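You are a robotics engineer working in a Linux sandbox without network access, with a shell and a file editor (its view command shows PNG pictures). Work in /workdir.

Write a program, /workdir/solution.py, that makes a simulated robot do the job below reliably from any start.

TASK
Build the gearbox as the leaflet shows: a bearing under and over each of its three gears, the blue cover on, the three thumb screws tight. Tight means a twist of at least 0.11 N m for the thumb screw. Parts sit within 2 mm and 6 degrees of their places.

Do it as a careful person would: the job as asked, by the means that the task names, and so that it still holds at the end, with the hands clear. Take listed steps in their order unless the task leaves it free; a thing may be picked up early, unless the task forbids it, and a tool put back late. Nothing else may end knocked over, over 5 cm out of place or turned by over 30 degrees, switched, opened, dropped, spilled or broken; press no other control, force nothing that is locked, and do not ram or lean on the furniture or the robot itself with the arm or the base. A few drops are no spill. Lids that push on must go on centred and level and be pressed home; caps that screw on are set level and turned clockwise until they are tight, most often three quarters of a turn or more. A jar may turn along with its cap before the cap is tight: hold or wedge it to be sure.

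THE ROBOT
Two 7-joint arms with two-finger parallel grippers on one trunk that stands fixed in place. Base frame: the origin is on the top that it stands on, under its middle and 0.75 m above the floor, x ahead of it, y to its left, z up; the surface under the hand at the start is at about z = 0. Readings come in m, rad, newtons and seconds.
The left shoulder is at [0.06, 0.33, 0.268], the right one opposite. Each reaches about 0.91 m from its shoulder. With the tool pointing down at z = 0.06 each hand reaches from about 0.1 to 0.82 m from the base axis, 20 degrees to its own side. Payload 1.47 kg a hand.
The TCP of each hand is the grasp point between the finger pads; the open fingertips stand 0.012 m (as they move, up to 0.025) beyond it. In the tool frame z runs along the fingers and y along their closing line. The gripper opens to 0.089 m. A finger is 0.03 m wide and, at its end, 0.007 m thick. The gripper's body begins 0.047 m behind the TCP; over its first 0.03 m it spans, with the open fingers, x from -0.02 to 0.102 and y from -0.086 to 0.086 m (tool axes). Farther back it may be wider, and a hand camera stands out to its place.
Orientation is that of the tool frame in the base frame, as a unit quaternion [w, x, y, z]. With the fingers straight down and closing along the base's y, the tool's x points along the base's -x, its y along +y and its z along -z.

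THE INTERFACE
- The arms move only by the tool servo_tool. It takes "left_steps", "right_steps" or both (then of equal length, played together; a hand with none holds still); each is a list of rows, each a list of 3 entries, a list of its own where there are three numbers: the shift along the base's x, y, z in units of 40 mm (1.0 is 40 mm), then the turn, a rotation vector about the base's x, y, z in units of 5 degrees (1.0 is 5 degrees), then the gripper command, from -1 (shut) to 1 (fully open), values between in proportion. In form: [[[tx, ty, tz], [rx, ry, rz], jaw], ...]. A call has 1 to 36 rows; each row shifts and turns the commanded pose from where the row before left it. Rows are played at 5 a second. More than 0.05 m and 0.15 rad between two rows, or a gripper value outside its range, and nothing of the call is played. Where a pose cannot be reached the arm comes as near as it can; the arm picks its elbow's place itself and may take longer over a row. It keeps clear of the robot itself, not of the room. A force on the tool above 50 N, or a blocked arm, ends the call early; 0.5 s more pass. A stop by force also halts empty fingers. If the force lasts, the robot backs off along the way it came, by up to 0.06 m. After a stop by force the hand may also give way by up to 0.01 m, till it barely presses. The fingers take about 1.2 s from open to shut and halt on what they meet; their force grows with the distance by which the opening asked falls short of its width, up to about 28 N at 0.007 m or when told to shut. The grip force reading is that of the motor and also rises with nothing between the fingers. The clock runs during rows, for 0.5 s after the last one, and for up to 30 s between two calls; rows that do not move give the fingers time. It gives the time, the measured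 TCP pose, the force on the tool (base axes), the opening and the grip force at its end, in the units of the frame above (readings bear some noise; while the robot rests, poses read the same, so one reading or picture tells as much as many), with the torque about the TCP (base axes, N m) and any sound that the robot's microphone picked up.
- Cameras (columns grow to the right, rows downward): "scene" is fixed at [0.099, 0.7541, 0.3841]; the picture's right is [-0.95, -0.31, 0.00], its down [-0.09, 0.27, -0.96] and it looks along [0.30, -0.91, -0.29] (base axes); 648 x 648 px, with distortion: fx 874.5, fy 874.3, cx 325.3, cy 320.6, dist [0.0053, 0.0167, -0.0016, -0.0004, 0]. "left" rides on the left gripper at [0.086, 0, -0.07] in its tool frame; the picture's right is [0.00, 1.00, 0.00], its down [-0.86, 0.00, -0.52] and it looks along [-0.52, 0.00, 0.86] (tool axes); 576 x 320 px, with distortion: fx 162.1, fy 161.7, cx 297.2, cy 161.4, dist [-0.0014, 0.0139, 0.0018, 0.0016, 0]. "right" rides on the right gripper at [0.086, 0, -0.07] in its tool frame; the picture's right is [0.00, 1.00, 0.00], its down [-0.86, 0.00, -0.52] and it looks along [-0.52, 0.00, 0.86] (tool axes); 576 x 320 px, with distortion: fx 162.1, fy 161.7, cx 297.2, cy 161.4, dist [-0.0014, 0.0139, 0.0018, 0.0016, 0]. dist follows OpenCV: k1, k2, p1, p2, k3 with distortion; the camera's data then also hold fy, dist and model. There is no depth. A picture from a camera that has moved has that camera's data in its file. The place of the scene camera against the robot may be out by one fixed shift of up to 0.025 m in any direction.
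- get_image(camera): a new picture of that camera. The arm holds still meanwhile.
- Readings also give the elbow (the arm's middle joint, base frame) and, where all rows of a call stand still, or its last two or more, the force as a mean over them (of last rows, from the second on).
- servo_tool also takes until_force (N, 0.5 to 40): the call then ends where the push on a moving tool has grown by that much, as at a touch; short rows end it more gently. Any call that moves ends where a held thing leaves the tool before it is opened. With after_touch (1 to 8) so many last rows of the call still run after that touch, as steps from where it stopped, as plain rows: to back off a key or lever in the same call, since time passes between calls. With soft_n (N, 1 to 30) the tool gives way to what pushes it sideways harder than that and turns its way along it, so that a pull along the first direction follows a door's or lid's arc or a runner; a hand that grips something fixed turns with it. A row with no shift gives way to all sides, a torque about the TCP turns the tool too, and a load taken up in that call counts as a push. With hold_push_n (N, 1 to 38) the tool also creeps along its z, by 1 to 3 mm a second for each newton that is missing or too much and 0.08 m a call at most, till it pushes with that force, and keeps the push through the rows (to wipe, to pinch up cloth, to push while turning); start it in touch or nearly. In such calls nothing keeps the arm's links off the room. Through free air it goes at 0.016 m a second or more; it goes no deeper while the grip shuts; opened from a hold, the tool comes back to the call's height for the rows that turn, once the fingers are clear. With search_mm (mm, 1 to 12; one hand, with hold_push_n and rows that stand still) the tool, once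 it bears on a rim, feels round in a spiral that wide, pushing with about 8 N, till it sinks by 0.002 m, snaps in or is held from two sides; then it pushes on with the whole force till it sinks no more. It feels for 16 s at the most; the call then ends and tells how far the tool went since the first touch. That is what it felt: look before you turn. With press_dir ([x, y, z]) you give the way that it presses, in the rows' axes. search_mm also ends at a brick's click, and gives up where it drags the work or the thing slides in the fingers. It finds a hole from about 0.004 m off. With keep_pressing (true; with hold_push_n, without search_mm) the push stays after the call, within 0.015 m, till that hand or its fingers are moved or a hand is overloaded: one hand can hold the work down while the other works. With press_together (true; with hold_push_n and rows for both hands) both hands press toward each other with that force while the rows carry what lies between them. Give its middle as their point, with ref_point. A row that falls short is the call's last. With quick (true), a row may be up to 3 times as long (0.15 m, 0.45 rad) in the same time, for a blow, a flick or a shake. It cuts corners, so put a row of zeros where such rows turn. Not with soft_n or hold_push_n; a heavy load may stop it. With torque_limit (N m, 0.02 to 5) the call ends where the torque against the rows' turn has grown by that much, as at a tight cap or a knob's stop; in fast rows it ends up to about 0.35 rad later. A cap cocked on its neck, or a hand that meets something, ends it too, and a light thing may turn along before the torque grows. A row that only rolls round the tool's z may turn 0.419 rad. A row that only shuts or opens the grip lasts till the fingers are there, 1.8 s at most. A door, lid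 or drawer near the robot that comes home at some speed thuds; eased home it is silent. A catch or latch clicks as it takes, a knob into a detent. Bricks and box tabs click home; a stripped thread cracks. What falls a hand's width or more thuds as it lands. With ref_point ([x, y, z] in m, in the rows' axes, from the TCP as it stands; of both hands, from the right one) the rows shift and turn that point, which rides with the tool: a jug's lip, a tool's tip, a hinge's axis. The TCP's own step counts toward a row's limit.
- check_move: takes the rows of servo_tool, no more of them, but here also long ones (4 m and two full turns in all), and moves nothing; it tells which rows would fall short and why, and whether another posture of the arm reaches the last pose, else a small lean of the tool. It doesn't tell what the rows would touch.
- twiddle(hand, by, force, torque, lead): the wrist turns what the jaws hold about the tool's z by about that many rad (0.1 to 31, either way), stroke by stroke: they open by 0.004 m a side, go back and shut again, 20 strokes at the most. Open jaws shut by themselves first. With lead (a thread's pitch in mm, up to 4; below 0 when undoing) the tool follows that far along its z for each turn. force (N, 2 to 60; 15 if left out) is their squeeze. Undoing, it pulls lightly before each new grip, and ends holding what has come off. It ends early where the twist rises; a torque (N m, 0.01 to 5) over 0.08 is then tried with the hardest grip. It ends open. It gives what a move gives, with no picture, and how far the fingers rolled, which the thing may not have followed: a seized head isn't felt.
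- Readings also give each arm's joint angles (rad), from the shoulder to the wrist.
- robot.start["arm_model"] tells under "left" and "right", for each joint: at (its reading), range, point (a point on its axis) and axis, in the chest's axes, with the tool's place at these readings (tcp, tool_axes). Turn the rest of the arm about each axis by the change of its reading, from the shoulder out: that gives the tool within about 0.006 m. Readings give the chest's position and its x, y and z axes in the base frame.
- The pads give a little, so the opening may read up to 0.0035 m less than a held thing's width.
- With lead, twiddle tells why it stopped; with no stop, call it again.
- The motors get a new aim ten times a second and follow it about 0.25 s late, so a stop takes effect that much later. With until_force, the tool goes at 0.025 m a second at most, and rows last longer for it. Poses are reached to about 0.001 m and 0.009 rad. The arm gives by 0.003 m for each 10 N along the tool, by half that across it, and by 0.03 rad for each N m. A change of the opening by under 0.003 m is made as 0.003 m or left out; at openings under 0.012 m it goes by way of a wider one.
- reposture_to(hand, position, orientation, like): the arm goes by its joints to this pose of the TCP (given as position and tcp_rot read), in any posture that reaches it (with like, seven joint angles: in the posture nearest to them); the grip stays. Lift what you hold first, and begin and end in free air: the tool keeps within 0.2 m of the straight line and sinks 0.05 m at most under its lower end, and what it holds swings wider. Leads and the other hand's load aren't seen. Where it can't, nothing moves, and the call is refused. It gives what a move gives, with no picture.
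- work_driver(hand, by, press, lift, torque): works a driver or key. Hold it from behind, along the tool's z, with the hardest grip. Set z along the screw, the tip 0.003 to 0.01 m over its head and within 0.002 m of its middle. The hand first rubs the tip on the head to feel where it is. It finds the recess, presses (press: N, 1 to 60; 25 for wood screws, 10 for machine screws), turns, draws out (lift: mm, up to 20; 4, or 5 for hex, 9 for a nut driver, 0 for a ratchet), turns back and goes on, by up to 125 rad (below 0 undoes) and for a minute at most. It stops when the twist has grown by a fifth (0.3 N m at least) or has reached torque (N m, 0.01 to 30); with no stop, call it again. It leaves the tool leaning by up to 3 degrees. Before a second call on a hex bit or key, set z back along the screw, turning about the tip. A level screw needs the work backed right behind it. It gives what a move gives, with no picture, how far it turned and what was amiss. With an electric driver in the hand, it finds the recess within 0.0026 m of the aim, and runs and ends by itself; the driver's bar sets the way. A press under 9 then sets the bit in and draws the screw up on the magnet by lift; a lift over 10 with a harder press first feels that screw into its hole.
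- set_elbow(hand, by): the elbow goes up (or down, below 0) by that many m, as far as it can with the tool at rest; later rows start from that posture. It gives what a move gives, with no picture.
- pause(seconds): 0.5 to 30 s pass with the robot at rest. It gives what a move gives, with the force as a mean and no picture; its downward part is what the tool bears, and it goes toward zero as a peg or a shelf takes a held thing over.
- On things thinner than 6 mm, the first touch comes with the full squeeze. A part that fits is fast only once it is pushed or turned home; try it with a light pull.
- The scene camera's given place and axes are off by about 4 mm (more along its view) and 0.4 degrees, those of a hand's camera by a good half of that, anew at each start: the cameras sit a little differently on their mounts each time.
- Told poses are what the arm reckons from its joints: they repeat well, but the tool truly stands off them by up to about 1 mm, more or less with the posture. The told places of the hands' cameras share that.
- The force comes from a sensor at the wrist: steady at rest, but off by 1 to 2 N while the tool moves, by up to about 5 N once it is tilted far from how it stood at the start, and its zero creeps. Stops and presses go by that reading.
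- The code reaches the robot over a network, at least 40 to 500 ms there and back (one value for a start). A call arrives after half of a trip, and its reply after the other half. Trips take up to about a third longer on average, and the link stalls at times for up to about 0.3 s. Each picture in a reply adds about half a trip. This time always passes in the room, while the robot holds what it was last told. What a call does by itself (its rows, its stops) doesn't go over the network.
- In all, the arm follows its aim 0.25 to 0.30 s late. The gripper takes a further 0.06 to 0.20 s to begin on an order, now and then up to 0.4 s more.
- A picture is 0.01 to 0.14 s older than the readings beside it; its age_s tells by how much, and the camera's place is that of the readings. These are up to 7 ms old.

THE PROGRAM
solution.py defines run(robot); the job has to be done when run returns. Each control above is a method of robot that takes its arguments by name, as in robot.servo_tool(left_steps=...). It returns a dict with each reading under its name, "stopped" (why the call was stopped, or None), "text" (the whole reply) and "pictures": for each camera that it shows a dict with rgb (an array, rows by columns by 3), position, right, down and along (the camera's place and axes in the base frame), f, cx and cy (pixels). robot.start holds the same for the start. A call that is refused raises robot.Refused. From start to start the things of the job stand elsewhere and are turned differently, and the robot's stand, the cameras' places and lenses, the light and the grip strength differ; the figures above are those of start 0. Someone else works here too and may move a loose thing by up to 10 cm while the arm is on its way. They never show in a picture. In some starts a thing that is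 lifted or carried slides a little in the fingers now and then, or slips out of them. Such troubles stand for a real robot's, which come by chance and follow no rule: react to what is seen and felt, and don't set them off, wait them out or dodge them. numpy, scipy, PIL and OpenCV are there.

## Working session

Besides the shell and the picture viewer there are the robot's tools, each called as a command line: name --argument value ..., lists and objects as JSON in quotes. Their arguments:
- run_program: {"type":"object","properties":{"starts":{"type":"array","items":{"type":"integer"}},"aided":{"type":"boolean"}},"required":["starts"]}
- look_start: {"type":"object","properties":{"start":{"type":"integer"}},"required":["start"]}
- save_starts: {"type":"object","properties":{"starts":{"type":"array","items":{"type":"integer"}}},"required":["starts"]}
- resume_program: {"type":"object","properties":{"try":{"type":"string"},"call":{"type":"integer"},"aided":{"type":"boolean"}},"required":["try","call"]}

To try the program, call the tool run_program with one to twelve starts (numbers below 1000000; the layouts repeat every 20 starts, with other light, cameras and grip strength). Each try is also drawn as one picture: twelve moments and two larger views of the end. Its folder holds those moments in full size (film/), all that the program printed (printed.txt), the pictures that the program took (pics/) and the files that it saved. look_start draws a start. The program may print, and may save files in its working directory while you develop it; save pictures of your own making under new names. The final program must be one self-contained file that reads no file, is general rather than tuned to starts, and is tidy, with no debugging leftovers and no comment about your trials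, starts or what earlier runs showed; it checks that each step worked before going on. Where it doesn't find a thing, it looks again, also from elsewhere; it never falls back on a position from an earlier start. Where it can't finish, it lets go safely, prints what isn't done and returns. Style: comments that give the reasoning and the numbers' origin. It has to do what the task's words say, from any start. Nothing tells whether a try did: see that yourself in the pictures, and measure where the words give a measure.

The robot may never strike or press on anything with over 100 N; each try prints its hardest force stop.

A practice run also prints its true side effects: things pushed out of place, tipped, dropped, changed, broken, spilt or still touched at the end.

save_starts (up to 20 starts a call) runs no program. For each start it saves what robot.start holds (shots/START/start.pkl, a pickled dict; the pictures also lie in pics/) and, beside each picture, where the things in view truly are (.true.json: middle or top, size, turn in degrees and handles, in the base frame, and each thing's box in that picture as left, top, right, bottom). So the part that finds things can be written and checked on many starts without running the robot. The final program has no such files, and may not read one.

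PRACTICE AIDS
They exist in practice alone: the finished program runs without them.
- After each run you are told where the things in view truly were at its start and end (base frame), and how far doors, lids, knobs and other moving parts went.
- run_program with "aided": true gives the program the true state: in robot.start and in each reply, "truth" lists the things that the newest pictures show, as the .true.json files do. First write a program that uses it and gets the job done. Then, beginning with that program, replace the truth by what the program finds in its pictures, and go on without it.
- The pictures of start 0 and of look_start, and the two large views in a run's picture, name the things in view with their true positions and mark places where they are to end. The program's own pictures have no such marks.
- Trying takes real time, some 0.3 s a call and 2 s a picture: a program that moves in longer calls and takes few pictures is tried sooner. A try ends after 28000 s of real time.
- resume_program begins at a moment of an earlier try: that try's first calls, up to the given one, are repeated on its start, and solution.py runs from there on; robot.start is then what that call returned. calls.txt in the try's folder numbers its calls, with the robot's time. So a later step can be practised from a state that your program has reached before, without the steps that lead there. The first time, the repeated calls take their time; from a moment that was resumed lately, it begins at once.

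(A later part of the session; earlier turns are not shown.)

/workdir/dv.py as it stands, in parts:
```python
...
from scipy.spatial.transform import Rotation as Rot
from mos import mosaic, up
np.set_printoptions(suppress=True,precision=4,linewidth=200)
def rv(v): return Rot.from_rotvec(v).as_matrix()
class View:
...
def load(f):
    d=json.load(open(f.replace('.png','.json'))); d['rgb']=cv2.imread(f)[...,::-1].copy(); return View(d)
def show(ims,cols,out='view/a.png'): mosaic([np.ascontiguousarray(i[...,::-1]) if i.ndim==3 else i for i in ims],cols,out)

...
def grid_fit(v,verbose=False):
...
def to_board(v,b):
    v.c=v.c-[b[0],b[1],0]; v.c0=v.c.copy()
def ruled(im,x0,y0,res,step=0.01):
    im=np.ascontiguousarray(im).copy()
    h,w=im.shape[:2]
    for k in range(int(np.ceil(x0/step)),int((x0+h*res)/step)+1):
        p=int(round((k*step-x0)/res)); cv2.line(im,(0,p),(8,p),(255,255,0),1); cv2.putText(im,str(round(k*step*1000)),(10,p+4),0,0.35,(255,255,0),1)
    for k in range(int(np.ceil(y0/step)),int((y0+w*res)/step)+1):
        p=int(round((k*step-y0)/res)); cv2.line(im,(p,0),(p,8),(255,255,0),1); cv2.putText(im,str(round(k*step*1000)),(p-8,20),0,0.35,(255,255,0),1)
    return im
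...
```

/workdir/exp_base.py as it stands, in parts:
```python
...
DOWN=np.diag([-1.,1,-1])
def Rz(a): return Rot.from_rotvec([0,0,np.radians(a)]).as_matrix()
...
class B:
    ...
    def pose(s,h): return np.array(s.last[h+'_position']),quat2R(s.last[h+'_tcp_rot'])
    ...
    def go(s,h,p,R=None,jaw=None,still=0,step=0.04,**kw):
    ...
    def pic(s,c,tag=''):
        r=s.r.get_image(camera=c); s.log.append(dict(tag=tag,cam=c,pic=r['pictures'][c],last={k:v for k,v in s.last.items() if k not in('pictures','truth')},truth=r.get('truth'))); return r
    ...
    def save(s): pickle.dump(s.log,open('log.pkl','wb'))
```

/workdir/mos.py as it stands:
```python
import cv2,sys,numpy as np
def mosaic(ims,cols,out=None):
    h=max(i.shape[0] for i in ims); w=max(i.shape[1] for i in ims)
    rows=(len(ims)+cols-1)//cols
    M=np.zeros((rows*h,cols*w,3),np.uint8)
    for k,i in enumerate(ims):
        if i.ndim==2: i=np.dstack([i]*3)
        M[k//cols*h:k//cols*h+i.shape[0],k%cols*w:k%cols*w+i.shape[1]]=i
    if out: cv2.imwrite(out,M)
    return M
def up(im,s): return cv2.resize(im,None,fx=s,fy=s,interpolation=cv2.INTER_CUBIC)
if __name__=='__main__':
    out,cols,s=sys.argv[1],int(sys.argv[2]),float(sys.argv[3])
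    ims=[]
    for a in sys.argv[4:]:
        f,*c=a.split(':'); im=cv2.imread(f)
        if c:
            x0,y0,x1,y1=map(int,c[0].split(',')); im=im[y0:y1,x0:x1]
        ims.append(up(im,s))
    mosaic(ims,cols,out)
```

View /workdir/view/a.png

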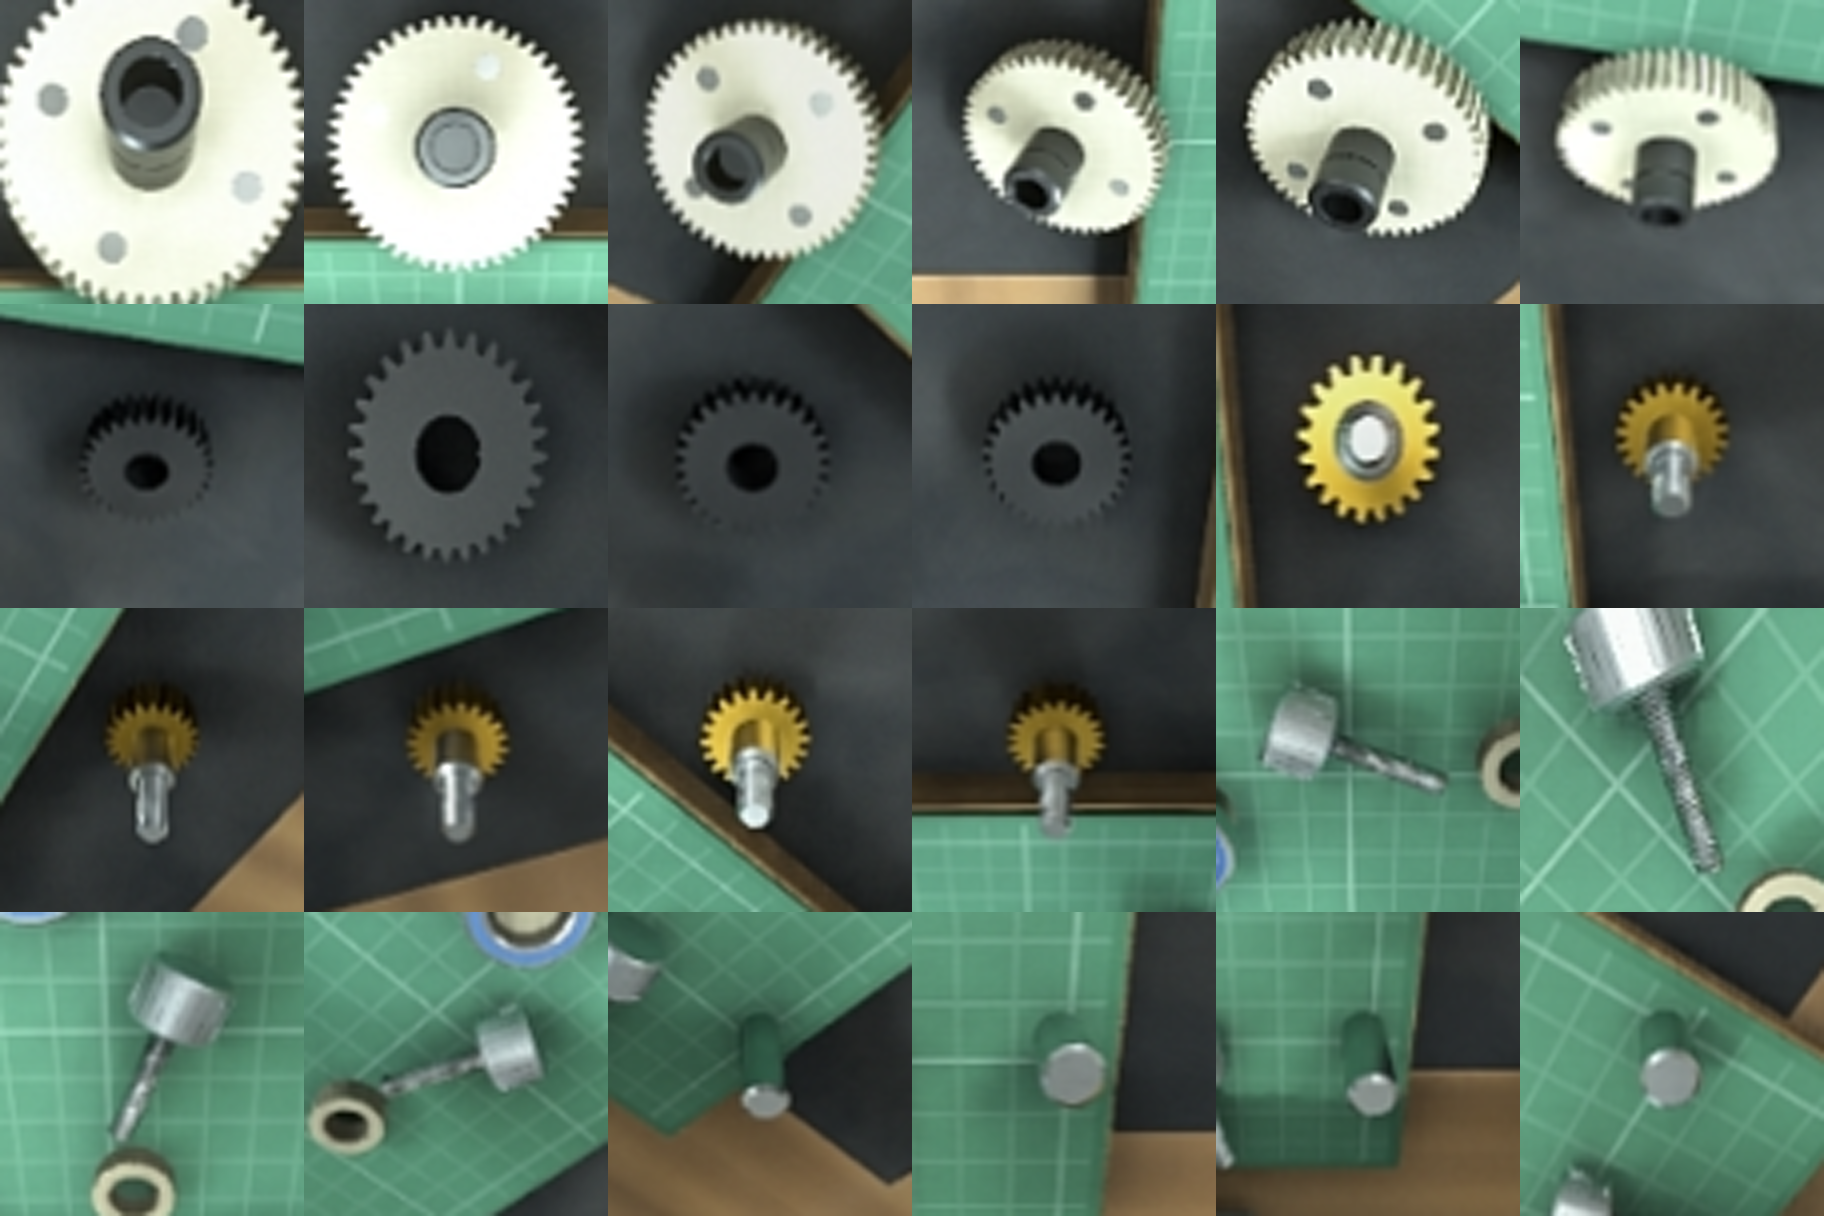

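View /workdir/view/b.png

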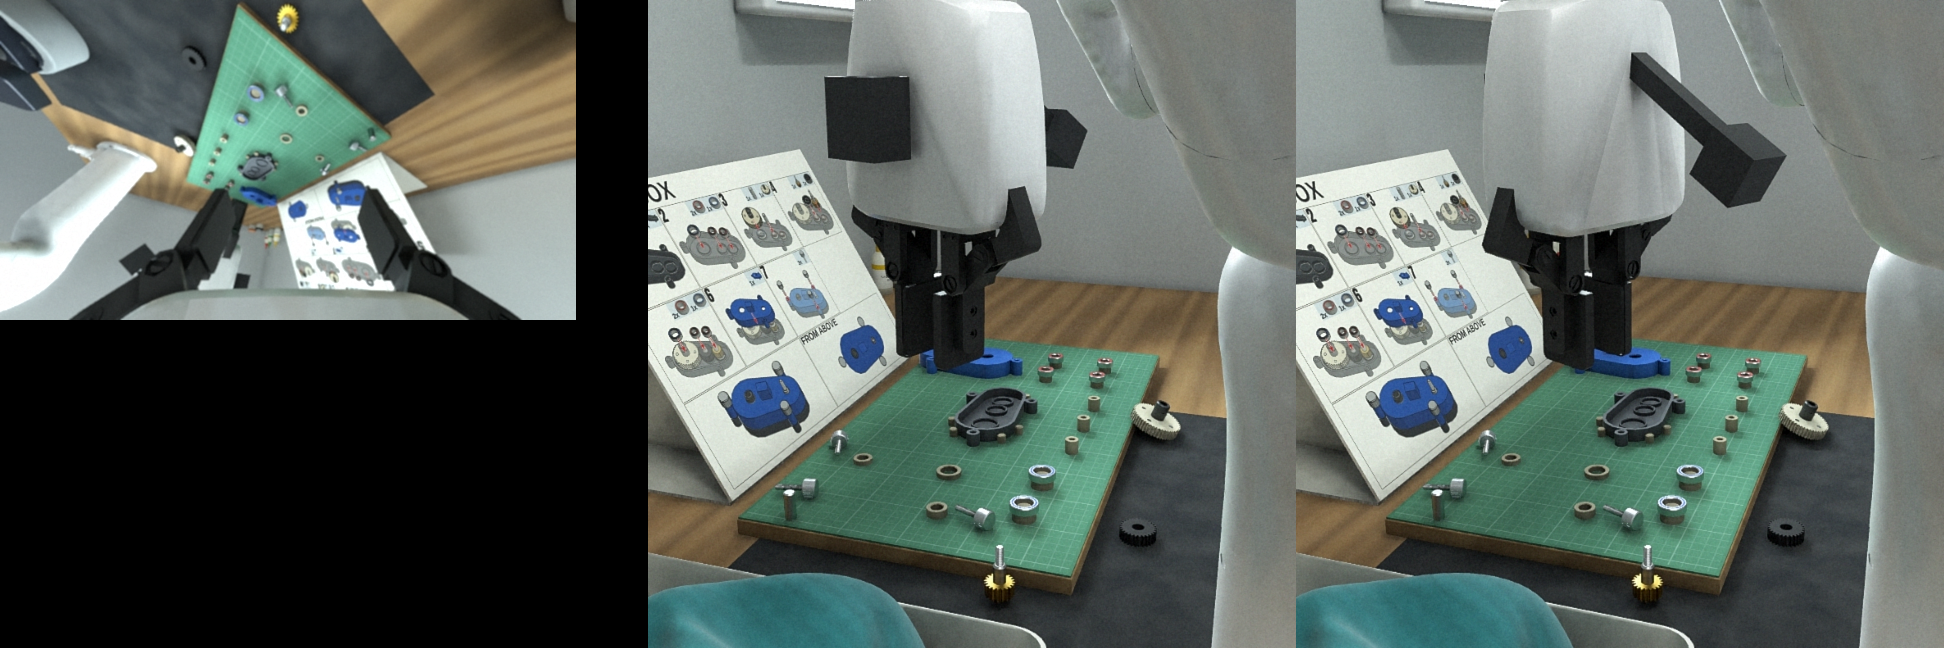

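```bash
cd /workdir; python3 - <<'E'
dv=open('dv.py').read()
core=dv[:dv.index('def ruled')].replace('from mos import mosaic, up\n','')
open('exp_base2.py','w').write(open('exp_base.py').read()+core+'''
B0=np.array([0.35,-0.075,0])
def tip(w): return 0.012+np.sqrt(0.055**2-(w/2-0.009)**2)-0.04204
def J(w): return float(np.clip(w/0.0887*2-1,-1,1))
def reg(b,h,tag=''):
    r=b.pic(h,tag); v=View(r['pictures'][h]); to_board(v,B0); q=grid_fit(v)
    print('   reg',tag,q[0],np.round((v.c-v.c0)*1e3,2),np.round(np.degrees(Rot.from_matrix(v.R@v.R0.T).as_rotvec()),2)); return v
def rel(b,h,d,n=1,turn=(0,0,0),jaw=None,still=0,tag='rel',**kw):
    if jaw is not None: b.jaw[h]=jaw
    rows=[[list(np.array(d)/n/0.04),list(np.array(turn)/n/5),b.jaw[h]]]*n+[[[0,0,0],[0,0,0],b.jaw[h]]]*still
    b.last=b.r.servo_tool(**{h+'_steps':rows},**kw); b.cmd[h]=b.pose(h); L=b.last
    print(tag,np.round((b.cmd[h][0]-B0)*1e3,1),'F',L[h+'_force'],'T',L[h+'_torque'],'w',L[h+'_gripper_width'],L[h+'_grip_force'],'t',L['time'],'|',L['stopped'],'|',extra(L))
def extra(L): return [l for l in L['text'].split('\\n') if not l.startswith(('left','right','chest','time'))]
''')
E
cat exp_base2.py > solution.py; cat >> solution.py <<'E'
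def run(robot):
    b=B(robot); h='right'
    b.go('left',[0.3,0.45,0.33])
    P=np.array([0.35,0.02,0.075])
    b.go(h,P,DOWN,jaw=J(0.02),still=2); reg(b,h)
    for d in ([0.02,0,0],[-0.02,0,0],[0,0.02,0],[0,-0.02,0],[0,0,0.02],[0,0,-0.01]):
        b.go(h,P+d); b.go(h,P,still=2); reg(b,h)
    reg(b,h)
    for yaw in (60,-60,-120,-180,-240,-120,0): b.go(h,P,Rz(yaw)@DOWN,still=2); reg(b,h,str(yaw))
    r=robot.check_move(right_steps=[[[0,0,0],[0,0,24],1]]); print({k:v for k,v in r.items() if k!='pictures'})
    r=robot.check_move(right_steps=[[[0,0,1],[0,0,-24],1]]); print({k:v for k,v in r.items() if k!='pictures'})
    b.go(h,[0.35,0.02,0.047])
    for f in (2,4,8):
        rel(b,h,[0,0,-0.012],6,until_force=f,tag='touch'); rel(b,h,[0,0,0],2); reg(b,h); rel(b,h,[0,0,0.005])
    rel(b,h,[0,0,-0.012],6,until_force=2,tag='touch')
    rel(b,h,[0,0,0],5,hold_push_n=10,tag='push'); reg(b,h)
    rel(b,h,[0,0,0],5,hold_push_n=20,tag='push'); reg(b,h)
    rel(b,h,[0,0,0.03])
    for w in (0,0.005,0.01,0.013,0.016,0.019,0.022,0.03,0.05,0.07): rel(b,h,[0,0,0],jaw=J(w),tag=str(w))
    b.save()
E
```

```text
(no output)
```

run_program --starts '[0]'

```text
start 0: the program ran to its end; ended at 82 s after 67 calls; force stops 0; side effects: none; picture: runs/006_start0/film.png
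truly, at the start (base frame, m): large bearing middle [0.265, 0.055, 0.028], turned -90.0 degrees; large bearing middle [0.265, 0.115, 0.028], turned -90.0 degrees; small bearing middle [0.265, -0.2, 0.028], turned -90.0 degrees; small bearing middle [0.265, -0.25, 0.028], turned -90.0 degrees; small bearing middle [0.325, -0.2, 0.028], turned -90.0 degrees; small bearing middle [0.325, -0.25, 0.028], turned -90.0 degrees; differential gear middle [0.188, -0.126, 0.018], turned 156.0 degrees; idler shaft middle [0.446, 0.173, 0.028], turned 145.0 degrees; idler gear middle [0.176, 0.089, 0.005], turned -77.0 degrees; top shaft middle [0.258, 0.207, 0.022], turned -151.0 degrees; gearbox cover middle [0.423, -0.217, 0.032], turned -5.0 degrees; thumb screw middle [0.302, 0.134, 0.024], turned -113.0 degrees; thumb screw middle [0.461, 0.137, 0.024], turned -77.0 degrees; thumb screw middle [0.465, 0.049, 0.024], turned 23.0 degrees; lower gearbox half middle [0.35, -0.069, 0.023], turned -90.0 degrees; gearbox leaflet middle [0.617, -0.064, 0.133], turned -90.0 degrees
truly, at the end (base frame, m): large bearing middle [0.265, 0.055, 0.028], turned -90.0 degrees; large bearing middle [0.265, 0.115, 0.028], turned -90.0 degrees; small bearing middle [0.265, -0.2, 0.028], turned -90.0 degrees; small bearing middle [0.265, -0.25, 0.028], turned -90.0 degrees; small bearing middle [0.325, -0.2, 0.028], turned -90.0 degrees; small bearing middle [0.325, -0.25, 0.028], turned -90.0 degrees; differential gear middle [0.188, -0.126, 0.018], turned 156.0 degrees; idler shaft middle [0.446, 0.173, 0.028], turned 145.0 degrees; idler gear middle [0.176, 0.089, 0.005], turned -77.0 degrees; top shaft middle [0.258, 0.207, 0.022], turned -151.0 degrees; gearbox cover middle [0.423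, -0.217, 0.032], turned -5.0 degrees; thumb screw middle [0.302, 0.134, 0.024], turned -113.0 degrees; thumb screw middle [0.461, 0.138, 0.024], turned -77.0 degrees; thumb screw middle [0.465, 0.049, 0.024], turned 23.0 degrees; lower gearbox half middle [0.349, -0.068, 0.023], turned -91.0 degrees; gearbox parts board middle [0.35, -0.075, 0.015], turned -90.0 degrees
.43] [0.02 0.04 0.1 ]
rel [ 0.1 95.1 51.6] F [0.0, 0.1, -0.2] T [-0.01, 0.0, 0.0] w 0.0196 0.2 t 57.2 | None | []
touch [ 0.5 95.2 46.2] F [-0.2, 0.1, 1.1] T [-0.07, 0.02, -0.01] w 0.0196 0.2 t 59.0 | stopped in row 6 (right hand): the force on the tool changed by as much as was asked; the commanded pose now lies on the row's line, as far along as the tool got | ["stopped in row 6 (right hand): the force on the tool changed by as much as was asked; the commanded pose now lies on the row's line, as far along as the tool got"]
rel [ 0.5 95.1 46.2] F [-0.2, 0.3, 0.3] T [-0.05, 0.01, -0.01] w 0.0196 0.1 t 60.1 | None | []
   reg  977 [ 1.35  0.13 -0.41] [0.02 0.04 0.1 ]
rel [ 0.5 95.3 51.7] F [-0.1, 0.2, -0.1] T [-0.02, -0.02, 0.0] w 0.0196 0.0 t 61.5 | None | []
touch [ 0.7 95.  46.5] F [0.2, 0.2, 0.7] T [-0.07, 0.01, 0.0] w 0.0196 0.1 t 63.1 | stopped in row 5 (right hand): the force on the tool changed by as much as was asked; the commanded pose now lies on the row's line, as far along as the tool got | ["stopped in row 5 (right hand): the force on the tool changed by as much as was asked; the commanded pose now lies on the row's line, as far along as the tool got"]
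push [ 0.9 95.5 46.4] F [-2.1, -1.2, 9.1] T [-0.27, 0.01, -0.05] w 0.0199 0.5 t 64.8 | None | []
   reg  988 [ 1.37 -0.1  -0.52] [-0.    0.03  0.11]
push [ 1.7 97.  46.1] F [-3.3, -2.9, 19.4] T [-0.59, 0.03, -0.13] w 0.0203 1.7 t 67.0 | None | []
   reg  930 [ 1.3  -0.06 -0.59] [0.   0.03 0.11]
rel [ 0.1 95.  66.5] F [0.0, 0.4, 0.3] T [-0.06, 0.0, -0.01] w 0.0196 0.0 t 68.3 | None | []
0 [ 0.2 94.9 66.6] F [-0.1, 0.3, 0.1] T [-0.03, -0.02, 0.0] w 0.0 22.6 t 69.6 | None | []
0.005 [ 0.2 94.9 66.6] F [0.1, 0.4, 0.0] T [-0.05, 0.02, 0.0] w 0.004 0.1 t 70.9 | None | []
0.01 [ 0.2 94.9 66.5] F [0.0, 0.4, 0.1] T [-0.05, 0.01, 0.0] w 0.0101 0.0 t 72.0 | None | []
0.013 [ 0.2 94.9 66.5] F [0.3, 0.4, 0.0] T [-0.05, 0.05, 0.0] w 0.0127 0.1 t 73.5 | None | []
0.016 [ 0.2 95.  66.5] F [0.1, 0.4, 0.1] T [-0.05, 0.01, 0.0] w 0.016 0.0 t 74.9 | None | []
0.019 [ 0.2 95.  66.4] F [0.0, 0.3, 0.1] T [-0.03, 0.01, 0.0] w 0.0188 0.0 t 76.4 | None | []
0.022 [ 0.1 95.  66.4] F [0.1, 0.4, 0.1] T [-0.05, 0.02, 0.0] w 0.022 0.0 t 77.9 | None | []
0.03 [ 0.1 95.  66.3] F [0.2, 0.4, -0.1] T [-0.05, 0.02, 0.0] w 0.03 0.0 t 79.0 | None | []
0.05 [ 0.1 95.  66.3] F [-0.1, 0.3, 0.0] T [-0.04, -0.01, 0.0] w 0.05 0.0 t 80.3 | None | []
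0.07 [ 0.1 95.  66.2] F [0.0, 0.3, 0.2] T [-0.04, 0.0, 0.0] w 0.0699 0.0 t 81.6 | None | []
```

```bash
cd /workdir; grep -v " go " $(ls -d runs/*/ | tail -1)printed.txt | cut -c1-420
```

```text
   reg  1150 [ 1.29  0.02 -0.41] [-0.02  0.01  0.09]
   reg  1147 [ 1.33  0.01 -0.35] [-0.    0.    0.09]
   reg  1143 [ 1.43 -0.19 -0.5 ] [0.01 0.02 0.1 ]
   reg  1149 [ 1.47 -0.22 -0.47] [0.01 0.04 0.1 ]
   reg  1152 [ 1.3  -0.22 -0.48] [-0.01  0.    0.09]
   reg  1143 [ 1.38  0.16 -0.51] [0.   0.02 0.09]
   reg  1138 [ 1.54 -0.12 -0.45] [-0.    0.02  0.09]
   reg  1140 [ 1.51 -0.06 -0.46] [-0.01  0.    0.09]
   reg 60 900 [ 0.59  0.3  -0.47] [-0.05  0.05  0.09]
   reg -60 1239 [ 1.34 -0.87 -0.52] [ 0.04 -0.09  0.12]
   reg -120 1081 [ 1.09 -1.39 -0.33] [-0.02 -0.13  0.06]
   reg -180 1162 [-0.03 -0.89 -0.66] [-0.11 -0.11  0.07]
   reg -240 840 [ 0.2  -0.25 -0.48] [-0.09 -0.01  0.1 ]
   reg -120 1096 [ 0.83 -1.36 -0.46] [-0.03 -0.14  0.08]
   reg 0 1143 [ 1.36  0.08 -0.53] [0.01 0.03 0.12]
{'stopped': None, 'text': 'right hand would fall short: row 1 (row 1: joint 7 at its end (1 is at the shoulder); short by 0.0 m and 0.419 rad; another posture of the arm reaches the last pose)', 'right hand would fall short': 'row 1 (row 1: joint 7 at its end (1 is at the shoulder); short by 0.0 m and 0.419 rad; another posture of the arm reaches the last pose)'}
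{'stopped': None, 'text': 'every row is in reach', 'every row is in reach': ''}
touch [ 0.1 94.8 46.4] F [0.2, 0.2, 0.6] T [-0.08, 0.03, 0.0] w 0.0196 0.3 t 50.7 | stopped in row 3 (right hand): the force on the tool changed by as much as was asked; the commanded pose now lies on the row's line, as far along as the tool got | ["stopped in row 3 (right hand): the force on the tool changed by as much as was asked; the commanded pose now lies on the row's line, as far along as the tool got"]
rel [ 0.1 94.9 46.4] F [0.1, 0.4, 0.3] T [-0.08, 0.02, 0.0] w 0.0196 0.3 t 51.8 | None | []
   reg  967 [ 1.33  0.15 -0.42] [0.01 0.04 0.11]
rel [ 0.  95.1 51.6] F [0.2, 0.4, 0.1] T [-0.05, 0.02, 0.0] w 0.0196 0.0 t 53.1 | None | []
touch [ 0.4 94.8 46.5] F [0.2, 0.3, 0.4] T [-0.08, 0.02, 0.0] w 0.0196 0.1 t 54.8 | stopped in row 5 (right hand): the force on the tool changed by as much as was asked; the commanded pose now lies on the row's line, as far along as the tool got | ["stopped in row 5 (right hand): the force on the tool changed by as much as was asked; the commanded pose now lies on the row's line, as far along as the tool got"]
rel [ 0.3 94.9 46.5] F [0.0, 0.4, 0.1] T [-0.07, -0.02, 0.0] w 0.0196 0.1 t 55.9 | None | []
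   reg  977 [ 1.3   0.09 -0.43] [0.02 0.04 0.1 ]
rel [ 0.1 95.1 51.6] F [0.0, 0.1, -0.2] T [-0.01, 0.0, 0.0] w 0.0196 0.2 t 57.2 | None | []
touch [ 0.5 95.2 46.2] F [-0.2, 0.1, 1.1] T [-0.07, 0.02, -0.01] w 0.0196 0.2 t 59.0 | stopped in row 6 (right hand): the force on the tool changed by as much as was asked; the commanded pose now lies on the row's line, as far along as the tool got | ["stopped in row 6 (right hand): the force on the tool changed by as much as was asked; the commanded pose now lies on the row's line, as far along as the tool got"]
rel [ 0.5 95.1 46.2] F [-0.2, 0.3, 0.3] T [-0.05, 0.01, -0.01] w 0.0196 0.1 t 60.1 | None | []
   reg  977 [ 1.35  0.13 -0.41] [0.02 0.04 0.1 ]
rel [ 0.5 95.3 51.7] F [-0.1, 0.2, -0.1] T [-0.02, -0.02, 0.0] w 0.0196 0.0 t 61.5 | None | []
touch [ 0.7 95.  46.5] F [0.2, 0.2, 0.7] T [-0.07, 0.01, 0.0] w 0.0196 0.1 t 63.1 | stopped in row 5 (right hand): the force on the tool changed by as much as was asked; the commanded pose now lies on the row's line, as far along as the tool got | ["stopped in row 5 (right hand): the force on the tool changed by as much as was asked; the commanded pose now lies on the row's line, as far along as the tool got"]
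push [ 0.9 95.5 46.4] F [-2.1, -1.2, 9.1] T [-0.27, 0.01, -0.05] w 0.0199 0.5 t 64.8 | None | []
   reg  988 [ 1.37 -0.1  -0.52] [-0.    0.03  0.11]
push [ 1.7 97.  46.1] F [-3.3, -2.9, 19.4] T [-0.59, 0.03, -0.13] w 0.0203 1.7 t 67.0 | None | []
   reg  930 [ 1.3  -0.06 -0.59] [0.   0.03 0.11]
rel [ 0.1 95.  66.5] F [0.0, 0.4, 0.3] T [-0.06, 0.0, -0.01] w 0.0196 0.0 t 68.3 | None | []
0 [ 0.2 94.9 66.6] F [-0.1, 0.3, 0.1] T [-0.03, -0.02, 0.0] w 0.0 22.6 t 69.6 | None | []
0.005 [ 0.2 94.9 66.6] F [0.1, 0.4, 0.0] T [-0.05, 0.02, 0.0] w 0.004 0.1 t 70.9 | None | []
0.01 [ 0.2 94.9 66.5] F [0.0, 0.4, 0.1] T [-0.05, 0.01, 0.0] w 0.0101 0.0 t 72.0 | None | []
0.013 [ 0.2 94.9 66.5] F [0.3, 0.4, 0.0] T [-0.05, 0.05, 0.0] w 0.0127 0.1 t 73.5 | None | []
0.016 [ 0.2 95.  66.5] F [0.1, 0.4, 0.1] T [-0.05, 0.01, 0.0] w 0.016 0.0 t 74.9 | None | []
0.019 [ 0.2 95.  66.4] F [0.0, 0.3, 0.1] T [-0.03, 0.01, 0.0] w 0.0188 0.0 t 76.4 | None | []
0.022 [ 0.1 95.  66.4] F [0.1, 0.4, 0.1] T [-0.05, 0.02, 0.0] w 0.022 0.0 t 77.9 | None | []
0.03 [ 0.1 95.  66.3] F [0.2, 0.4, -0.1] T [-0.05, 0.02, 0.0] w 0.03 0.0 t 79.0 | None | []
0.05 [ 0.1 95.  66.3] F [-0.1, 0.3, 0.0] T [-0.04, -0.01, 0.0] w 0.05 0.0 t 80.3 | None | []
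0.07 [ 0.1 95.  66.2] F [0.0, 0.3, 0.2] T [-0.04, 0.0, 0.0] w 0.0699 0.0 t 81.6 | None | []
```

```bash
cd /workdir; python3 - <<'E'
from dv import *
L=pickle.load(open('runs/005_start0/log.pkl','rb'))
g=lambda im:(255*(im/255.)**0.5).astype(np.uint8)
show([up(g(L[-2]['pic']['rgb'][170:380,190:410]),4),up(g(L[-1]['pic']['rgb'][170:380,170:390]),4)],2)
E
cat exp_base2.py > solution.py; cat >> solution.py <<'E'
def run(robot):
    b=B(robot); h='right'
    b.go('left',[0.3,0.45,0.33])
    b.go(h,[0.30,-0.36,0.10],DOWN,jaw=J(0.02),still=2); reg(b,h)
    def touch(tag):
        rows=[[[0,0,-0.1],[0,0,0],b.jaw[h]]]*14
        b.last=robot.servo_tool(right_steps=rows,until_force=3); b.cmd[h]=b.pose(h); L=b.last
        print(tag,np.round((b.cmd[h][0]-B0)*1e3,1),L[h+'_force'],L[h+'_gripper_width'],bool(L['stopped']))
    for d in (-5,3,6,7,8,9,10,12,14,16,18,22,26,30):
        y=-0.335-0.010-d*0.001
        b.go(h,[0.28,y,0.048],still=1); touch('side %d'%d); b.go(h,[0.28,y,0.05])
    b.go(h,[0.28,-0.36,0.06],Rz(-90)@DOWN)
    for d in (10,13,14,15,16,17,19):
        y=-0.335-d*0.001
        b.go(h,[0.28,y,0.048],still=1); touch('edge %d'%d); b.go(h,[0.28,y,0.05])
    b.go(h,[0.28,-0.42,0.06])
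    for w in (0.003,0.01,0.03,0.05,0.07,0.0887):
        b.go(h,[0.28,-0.42,0.035],jaw=J(w),still=5); touch('w %f'%w); b.go(h,[0.28,-0.42,0.035])
    b.go(h,[0.28,-0.42,0.15])
E
```

```text
(no output)
```

View /workdir/view/a.png

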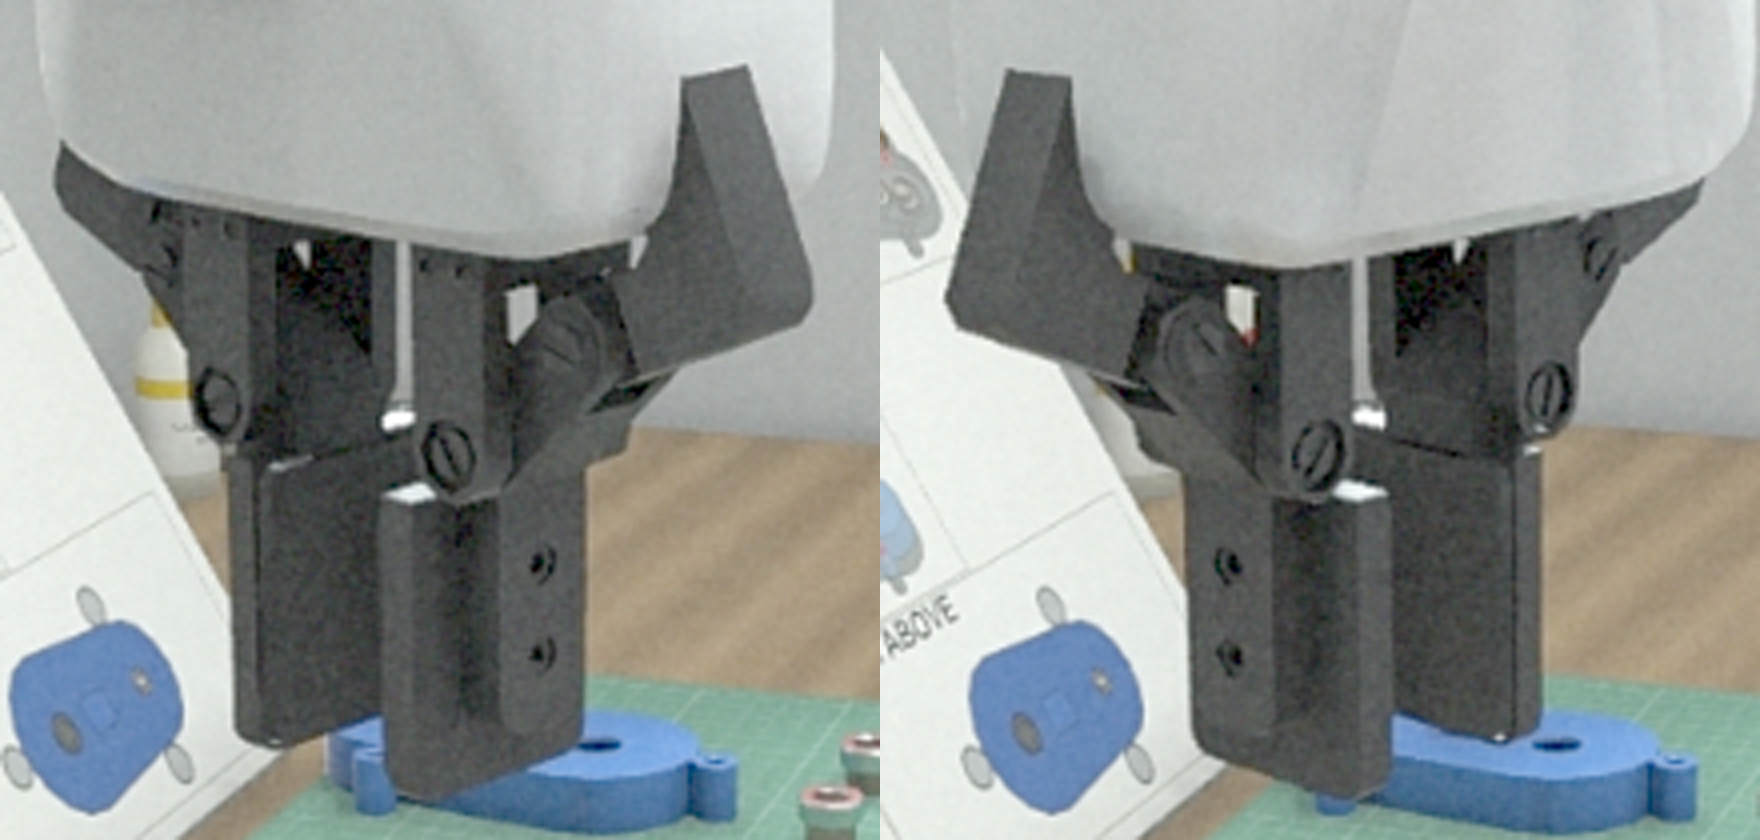

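run_program --starts '[0]'

```text
start 0: the program ran to its end; ended at 124 s after 87 calls; force stops 1, the hardest at 50 N; side effects: none; picture: runs/007_start0/film.png
truly, at the start (base frame, m): large bearing middle [0.265, 0.055, 0.028], turned -90.0 degrees; large bearing middle [0.265, 0.115, 0.028], turned -90.0 degrees; small bearing middle [0.265, -0.2, 0.028], turned -90.0 degrees; small bearing middle [0.265, -0.25, 0.028], turned -90.0 degrees; small bearing middle [0.325, -0.2, 0.028], turned -90.0 degrees; small bearing middle [0.325, -0.25, 0.028], turned -90.0 degrees; differential gear middle [0.188, -0.126, 0.018], turned 156.0 degrees; idler shaft middle [0.446, 0.173, 0.028], turned 145.0 degrees; idler gear middle [0.176, 0.089, 0.005], turned -77.0 degrees; top shaft middle [0.258, 0.207, 0.022], turned -151.0 degrees; gearbox cover middle [0.423, -0.217, 0.032], turned -5.0 degrees; thumb screw middle [0.302, 0.134, 0.024], turned -113.0 degrees; thumb screw middle [0.461, 0.137, 0.024], turned -77.0 degrees; thumb screw middle [0.465, 0.049, 0.024], turned 23.0 degrees; lower gearbox half middle [0.35, -0.069, 0.023], turned -90.0 degrees; gearbox leaflet middle [0.617, -0.064, 0.133], turned -90.0 degrees
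truly, at the end (base frame, m): large bearing middle [0.265, 0.055, 0.028], turned -90.0 degrees; large bearing middle [0.265, 0.115, 0.028], turned -90.0 degrees; small bearing middle [0.265, -0.2, 0.028], turned -90.0 degrees; small bearing middle [0.265, -0.25, 0.028], turned -90.0 degrees; small bearing middle [0.325, -0.2, 0.028], turned -90.0 degrees; small bearing middle [0.325, -0.25, 0.028], turned -90.0 degrees; differential gear middle [0.188, -0.126, 0.018], turned 156.0 degrees; idler shaft middle [0.446, 0.173, 0.028], turned 145.0 degrees; idler gear middle [0.176, 0.089, 0.005], turned -77.0 degrees; top shaft middle [0.258, 0.207, 0.022], turned -151.0 degrees; gearbox cover middle [0.423, -0.217, 0.032], turned -5.0 degrees; thumb screw middle [0.302, 0.134, 0.024], turned -113.0 degrees; thumb screw middle [0.461, 0.138, 0.024], turned -77.0 degrees; thumb screw middle [0.465, 0.049, 0.024], turned 23.0 degrees; lower gearbox half middle [0.35, -0.069, 0.023], turned -90.0 degrees; gearbox parts board middle [0.35, -0.075, 0.015], turned -90.0 degrees
.  0. ] [ 0.   -0.16 -0.  ] None F [0.1, 0.3, 0.0] T [-0.03, 0.01, 0.0] w 0.0196 0.1 86.9
edge 19 [ -70.1 -279.4   25.5] [0.0, 0.8, 0.6] 0.0196 True
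right go [ 0.28  -0.354  0.05 ] err [-0.1  0.4 -0.1] [ 0.08 -0.08 -0.  ] None F [0.0, 0.2, 0.0] T [-0.02, 0.01, -0.01] w 0.0196 0.0 90.0
right go [ 0.28 -0.42  0.06] err [1.  1.4 0. ] [0. 0. 0.] None F [-0.1, 0.6, 0.2] T [-0.08, -0.01, 0.0] w 0.0196 0.1 91.9
right go [ 0.28  -0.42   0.035] err [ 0.8  0.9 -0.3] [0. 0. 0.] None F [0.2, 0.3, 0.1] T [-0.04, 0.02, 0.0] w 0.0032 0.1 93.8
w 0.003000 [ -68.9 -344.1   25.1] [0.2, 0.7, 1.6] 0.0032 True
right go [ 0.28  -0.42   0.035] err [-1.  -0.7 -0.5] [0. 0. 0.] None F [0.0, 0.3, 0.0] T [-0.03, -0.01, 0.0] w 0.0032 0.0 97.1
right go [ 0.28  -0.42   0.035] err [-0.9 -0.6 -0.5] [0. 0. 0.] None F [-0.1, 0.5, 0.2] T [-0.06, -0.01, 0.0] w 0.0101 0.0 99.4
w 0.010000 [ -70.6 -345.7   25.4] [-0.1, 0.3, 0.8] 0.0101 True
right go [ 0.28  -0.42   0.035] err [-0.4  0.1 -0.5] [-0.    0.   -0.16] None F [0.0, 0.3, -0.2] T [-0.03, 0.01, -0.01] w 0.0101 0.0 102.2
right go [ 0.28  -0.42   0.035] err [-0.2  0.4 -0.4] [0. 0. 0.] None F [0.1, 0.2, 0.1] T [-0.03, 0.01, 0.0] w 0.03 0.1 104.6
w 0.030000 [ -68.8 -345.6   25.4] [-0.2, 0.1, 1.2] 0.03 True
right go [ 0.28  -0.42   0.035] err [-1.   0.9 -0.4] [ 0.08 -0.08 -0.16] None F [0.1, 0.4, 0.0] T [-0.05, 0.0, 0.0] w 0.03 0.1 107.0
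right go [ 0.28  -0.42   0.035] err [-1.1  0.8 -0.7] [ 0.08 -0.08 -0.16] None F [0.1, 0.4, -0.2] T [-0.05, 0.01, 0.0] w 0.05 0.1 109.3
w 0.050000 [ -71.  -344.6   23.1] [0.1, 0.8, 1.6] 0.05 True
right go [ 0.28  -0.42   0.035] err [-0.7  1.  -0.3] [-0.    0.   -0.16] None F [0.1, 0.4, 0.0] T [-0.05, 0.02, 0.0] w 0.05 0.0 111.9
right go [ 0.28  -0.42   0.035] err [-0.2 -0.1 -0.4] [-0.    0.   -0.16] None F [0.0, 0.5, 0.2] T [-0.07, 0.01, 0.0] w 0.0699 0.1 114.2
w 0.070000 [ -70.3 -345.7   19. ] [0.3, 0.4, 0.0] 0.0699 True
right go [ 0.28  -0.42   0.035] err [-0.1  0.9 -0.6] [ 0.   -0.16  0.  ] None F [0.1, 0.6, 0.0] T [-0.09, 0.02, 0.0] w 0.0705 0.1 117.5
right go [ 0.28  -0.42   0.035] err [-0.1  0.9 -0.6] [ 0.   -0.16  0.  ] None F [0.0, 0.5, -0.2] T [-0.07, -0.01, -0.01] w 0.0883 0.1 119.8
w 0.088700 [ -69.  -344.5   12.5] [1.0, 0.7, 1.9] 0.0883 True
right go [ 0.28  -0.42   0.035] err [-1.1  0.7  0.1] [0. 0. 0.] None F [0.0, 0.4, 0.2] T [-0.06, -0.01, -0.01] w 0.0883 0.2 122.9
right go [ 0.28 -0.42  0.15] err [-1.5  0.6 -0.3] [ 0.   -0.16  0.  ] None F [0.1, 0.2, 0.2] T [-0.04, 0.01, 0.0] w 0.0883 0.0 124.2
```

```bash
cd /workdir; grep -v " go " $(ls -d runs/*/ | tail -1)printed.txt | cut -c1-220
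```

```text
   reg  825 [ 0.87  1.3  -0.24] [-0.01 -0.02  0.13]
side -5 [ -69.9 -264.5   41.4] [0.4, 0.2, 0.4] 0.0196 True
side 3 [ -70.  -272.7   41.3] [0.0, 0.1, 0.9] 0.0196 True
side 6 [ -69.9 -276.1   40.8] [0.0, -0.2, 0.0] 0.0196 True
side 7 [ -69.9 -277.9   33.5] [-0.4, 0.1, 0.7] 0.0196 True
side 8 [ -70.3 -278.    33.7] [0.1, 0.4, 0.0] 0.0196 True
side 9 [ -69.5 -278.3   33.3] [0.0, 0.3, 0.3] 0.0196 True
side 10 [ -70.5 -280.4   33.3] [0.5, 0.2, 0.5] 0.0196 True
side 12 [ -69.9 -282.8   33.4] [0.1, 0.0, 0.2] 0.0196 True
side 14 [ -70.1 -283.8   25.5] [0.2, 0.1, 1.2] 0.0196 True
side 16 [ -70.  -285.7   25.3] [0.0, 0.5, 1.0] 0.0196 True
side 18 [ -70.5 -288.3   25.3] [0.4, 0.3, 1.0] 0.0196 True
side 22 [ -69.1 -291.    25.4] [0.3, 0.2, 0.8] 0.0196 True
side 26 [ -70.  -296.6   25.4] [0.3, 0.6, 1.1] 0.0196 True
side 30 [ -70.5 -300.2   25.3] [0.0, 0.4, 1.0] 0.0196 True
edge 10 [ -69.7 -269.7   41.4] [0.1, 0.5, 0.0] 0.0196 True
edge 13 [ -69.8 -272.9   41.4] [0.3, 0.4, 0.4] 0.0196 True
edge 14 [ -70.7 -274.2   41.2] [-0.2, 0.8, 1.1] 0.0196 True
edge 15 [ -69.6 -274.7   41.3] [0.3, 0.9, 0.8] 0.0196 True
edge 16 [ -69.8 -276.1   25.3] [-0.5, 1.1, 1.7] 0.0192 True
edge 17 [ -70.6 -276.6   25.4] [-0.4, 1.0, 1.6] 0.0196 True
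edge 19 [ -70.1 -279.4   25.5] [0.0, 0.8, 0.6] 0.0196 True
w 0.003000 [ -68.9 -344.1   25.1] [0.2, 0.7, 1.6] 0.0032 True
w 0.010000 [ -70.6 -345.7   25.4] [-0.1, 0.3, 0.8] 0.0101 True
w 0.030000 [ -68.8 -345.6   25.4] [-0.2, 0.1, 1.2] 0.03 True
w 0.050000 [ -71.  -344.6   23.1] [0.1, 0.8, 1.6] 0.05 True
w 0.070000 [ -70.3 -345.7   19. ] [0.3, 0.4, 0.0] 0.0699 True
w 0.088700 [ -69.  -344.5   12.5] [1.0, 0.7, 1.9] 0.0883 True
```

```bash
cd /workdir; grep -B2 -A1 -E "stopped|ended|force" runs/007_start0/printed.txt | cut -c1-420 | head
```

```text
(no output)
```

```bash
cd /workdir; grep -v "None F" runs/007_start0/printed.txt | grep " go " | cut -c1-420 | head; awk '/ go /{print}' runs/007_start0/printed.txt | sed -n '28,46p' | cut -c1-170; ls runs/007_start0; sed -n '40,70p' runs/007_start0/calls.txt | tr '\n' ';'
```

```text
right go [ 0.28  -0.371  0.05 ] err [-0.4  0.  -0.3] [ 0.11 -0.11 -0.  ] None F [0.1, 0.3, 0.0] T [-0.04, 0.01, 0.0] w 0.0196 0.1 56.6
right go [ 0.28  -0.375  0.048] err [-0.7  0.4 -0.5] [0. 0. 0.] None F [0.2, 0.5, 0.2] T [-0.07, 0.02, 0.0] w 0.0196 0.0 57.7
right go [ 0.28  -0.375  0.05 ] err [-0.3  0.8 -0.3] [ 0.11 -0.11  0.11] None F [0.0, 0.6, 0.0] T [-0.08, 0.0, 0.0] w 0.0196 0.0 60.8
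right go [ 0.28 -0.36  0.06] err [ 0.1  0.5 -0.6] [ 0.08  0.24 -0.16] None F [-0.2, 0.2, 0.0] T [-0.02, -0.03, 0.0] w 0.0196 0.0 63.9
right go [ 0.28  -0.345  0.048] err [-0.3  0.4 -0.4] [0.08 0.08 0.16] None F [0.0, 0.1, -0.1] T [0.0, 0.0, 0.01] w 0.0196 0.0 65.0
right go [ 0.28  -0.345  0.05 ] err [-0.4  0.6  0. ] [-0.16 -0.    0.  ] None F [-0.2, 0.5, 0.0] T [-0.07, -0.04, 0.0] w 0.0196 0.0 67.2
right go [ 0.28  -0.348  0.048] err [-0.3  0.3 -0.1] [-0.16 -0.    0.  ] None F [0.1, 0.1, 0.3] T [-0.01, 0.02, 0.0] w 0.0196 0.0 68.3
right go [ 0.28  -0.348  0.05 ] err [-0.6  0.2  0.4] [-0.16 -0.    0.  ] None F [0.0, 0.5, 0.0] T [-0.07, 0.0, 0.0] w 0.0196 0.1 70.6
right go [ 0.28  -0.349  0.048] err [0.  0.2 0.4] [-0.16 -0.    0.  ] None F [0.2, 0.2, -0.2] T [-0.03, 0.03, 0.0] w 0.0196 0.0 71.8
right go [ 0.28  -0.349  0.05 ] err [0.  0.4 0.2] [-0.16 -0.    0.  ] None F [0.0, 0.3, 0.3] T [-0.05, 0.0, 0.0] w 0.0196 0.2 74.0
right go [ 0.28  -0.35   0.048] err [0.4 0.4 0.2] [-0.16 -0.    0.  ] None F [0.3, 0.3, 0.2] T [-0.04, 0.04, 0.0] w 0.0196 0.0 75.1
right go [ 0.28 -0.35  0.05] err [0.1 0.1 0.1] [-0.16 -0.    0.  ] None F [0.2, 0.3, -0.1] T [-0.03, 0.03, 0.0] w 0.0196 0.0 77.5
right go [ 0.28  -0.351  0.048] err [-0.5  0.  -0.2] [-0.16 -0.    0.  ] None F [0.4, 0.3, 0.1] T [-0.03, 0.06, 0.0] w 0.0196 0.1 78.5
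right go [ 0.28  -0.351  0.05 ] err [-0.1  0.8  0.5] [ 0.08 -0.24 -0.  ] None F [-0.1, 0.3, 0.1] T [-0.04, -0.01, 0.0] w 0.0196 0.1 81.6
right go [ 0.28  -0.352  0.048] err [-0.7  0.7  0.3] [ 0.   -0.16 -0.  ] None F [0.1, 0.3, 0.1] T [-0.03, 0.01, 0.0] w 0.0196 0.1 82.7
right go [ 0.28  -0.352  0.05 ] err [0.9 0.2 0.2] [ 0.08 -0.24 -0.  ] None F [0.3, 0.4, -0.1] T [-0.06, 0.04, 0.0] w 0.0196 0.0 85.8
right go [ 0.28  -0.354  0.048] err [0.5 0.  0. ] [ 0.   -0.16 -0.  ] None F [0.1, 0.3, 0.0] T [-0.03, 0.01, 0.0] w 0.0196 0.1 86.9
right go [ 0.28  -0.354  0.05 ] err [-0.1  0.4 -0.1] [ 0.08 -0.08 -0.  ] None F [0.0, 0.2, 0.0] T [-0.02, 0.01, -0.01] w 0.0196 0.0 90.0
right go [ 0.28 -0.42  0.06] err [1.  1.4 0. ] [0. 0. 0.] None F [-0.1, 0.6, 0.2] T [-0.08, -0.01, 0.0] w 0.0196 0.1 91.9
calls.txt
film
film.png
pics
printed.txt
solution.py
40 53.5 s servo_tool;41 55.7 s servo_tool;42 56.6 s servo_tool;43 57.7 s servo_tool;44 59.9 s servo_tool;45 60.8 s servo_tool;46 63.9 s servo_tool;47 65.0 s servo_tool;48 66.3 s servo_tool;49 67.2 s servo_tool;50 68.3 s servo_tool;51 69.7 s servo_tool;52 70.6 s servo_tool;53 71.8 s servo_tool;54 73.1 s servo_tool;55 74.0 s servo_tool;56 75.1 s servo_tool;57 76.5 s servo_tool;58 77.5 s servo_tool;59 78.5 s servo_tool;60 80.7 s servo_tool;61 81.6 s servo_tool;62 82.7 s servo_tool;63 84.9 s servo_tool;64 85.8 s servo_tool;65 86.9 s servo_tool;66 89.1 s servo_tool;67 90.0 s servo_tool;68 91.9 s servo_tool;69 93.8 s servo_tool;70 95.4 s servo_tool;
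```

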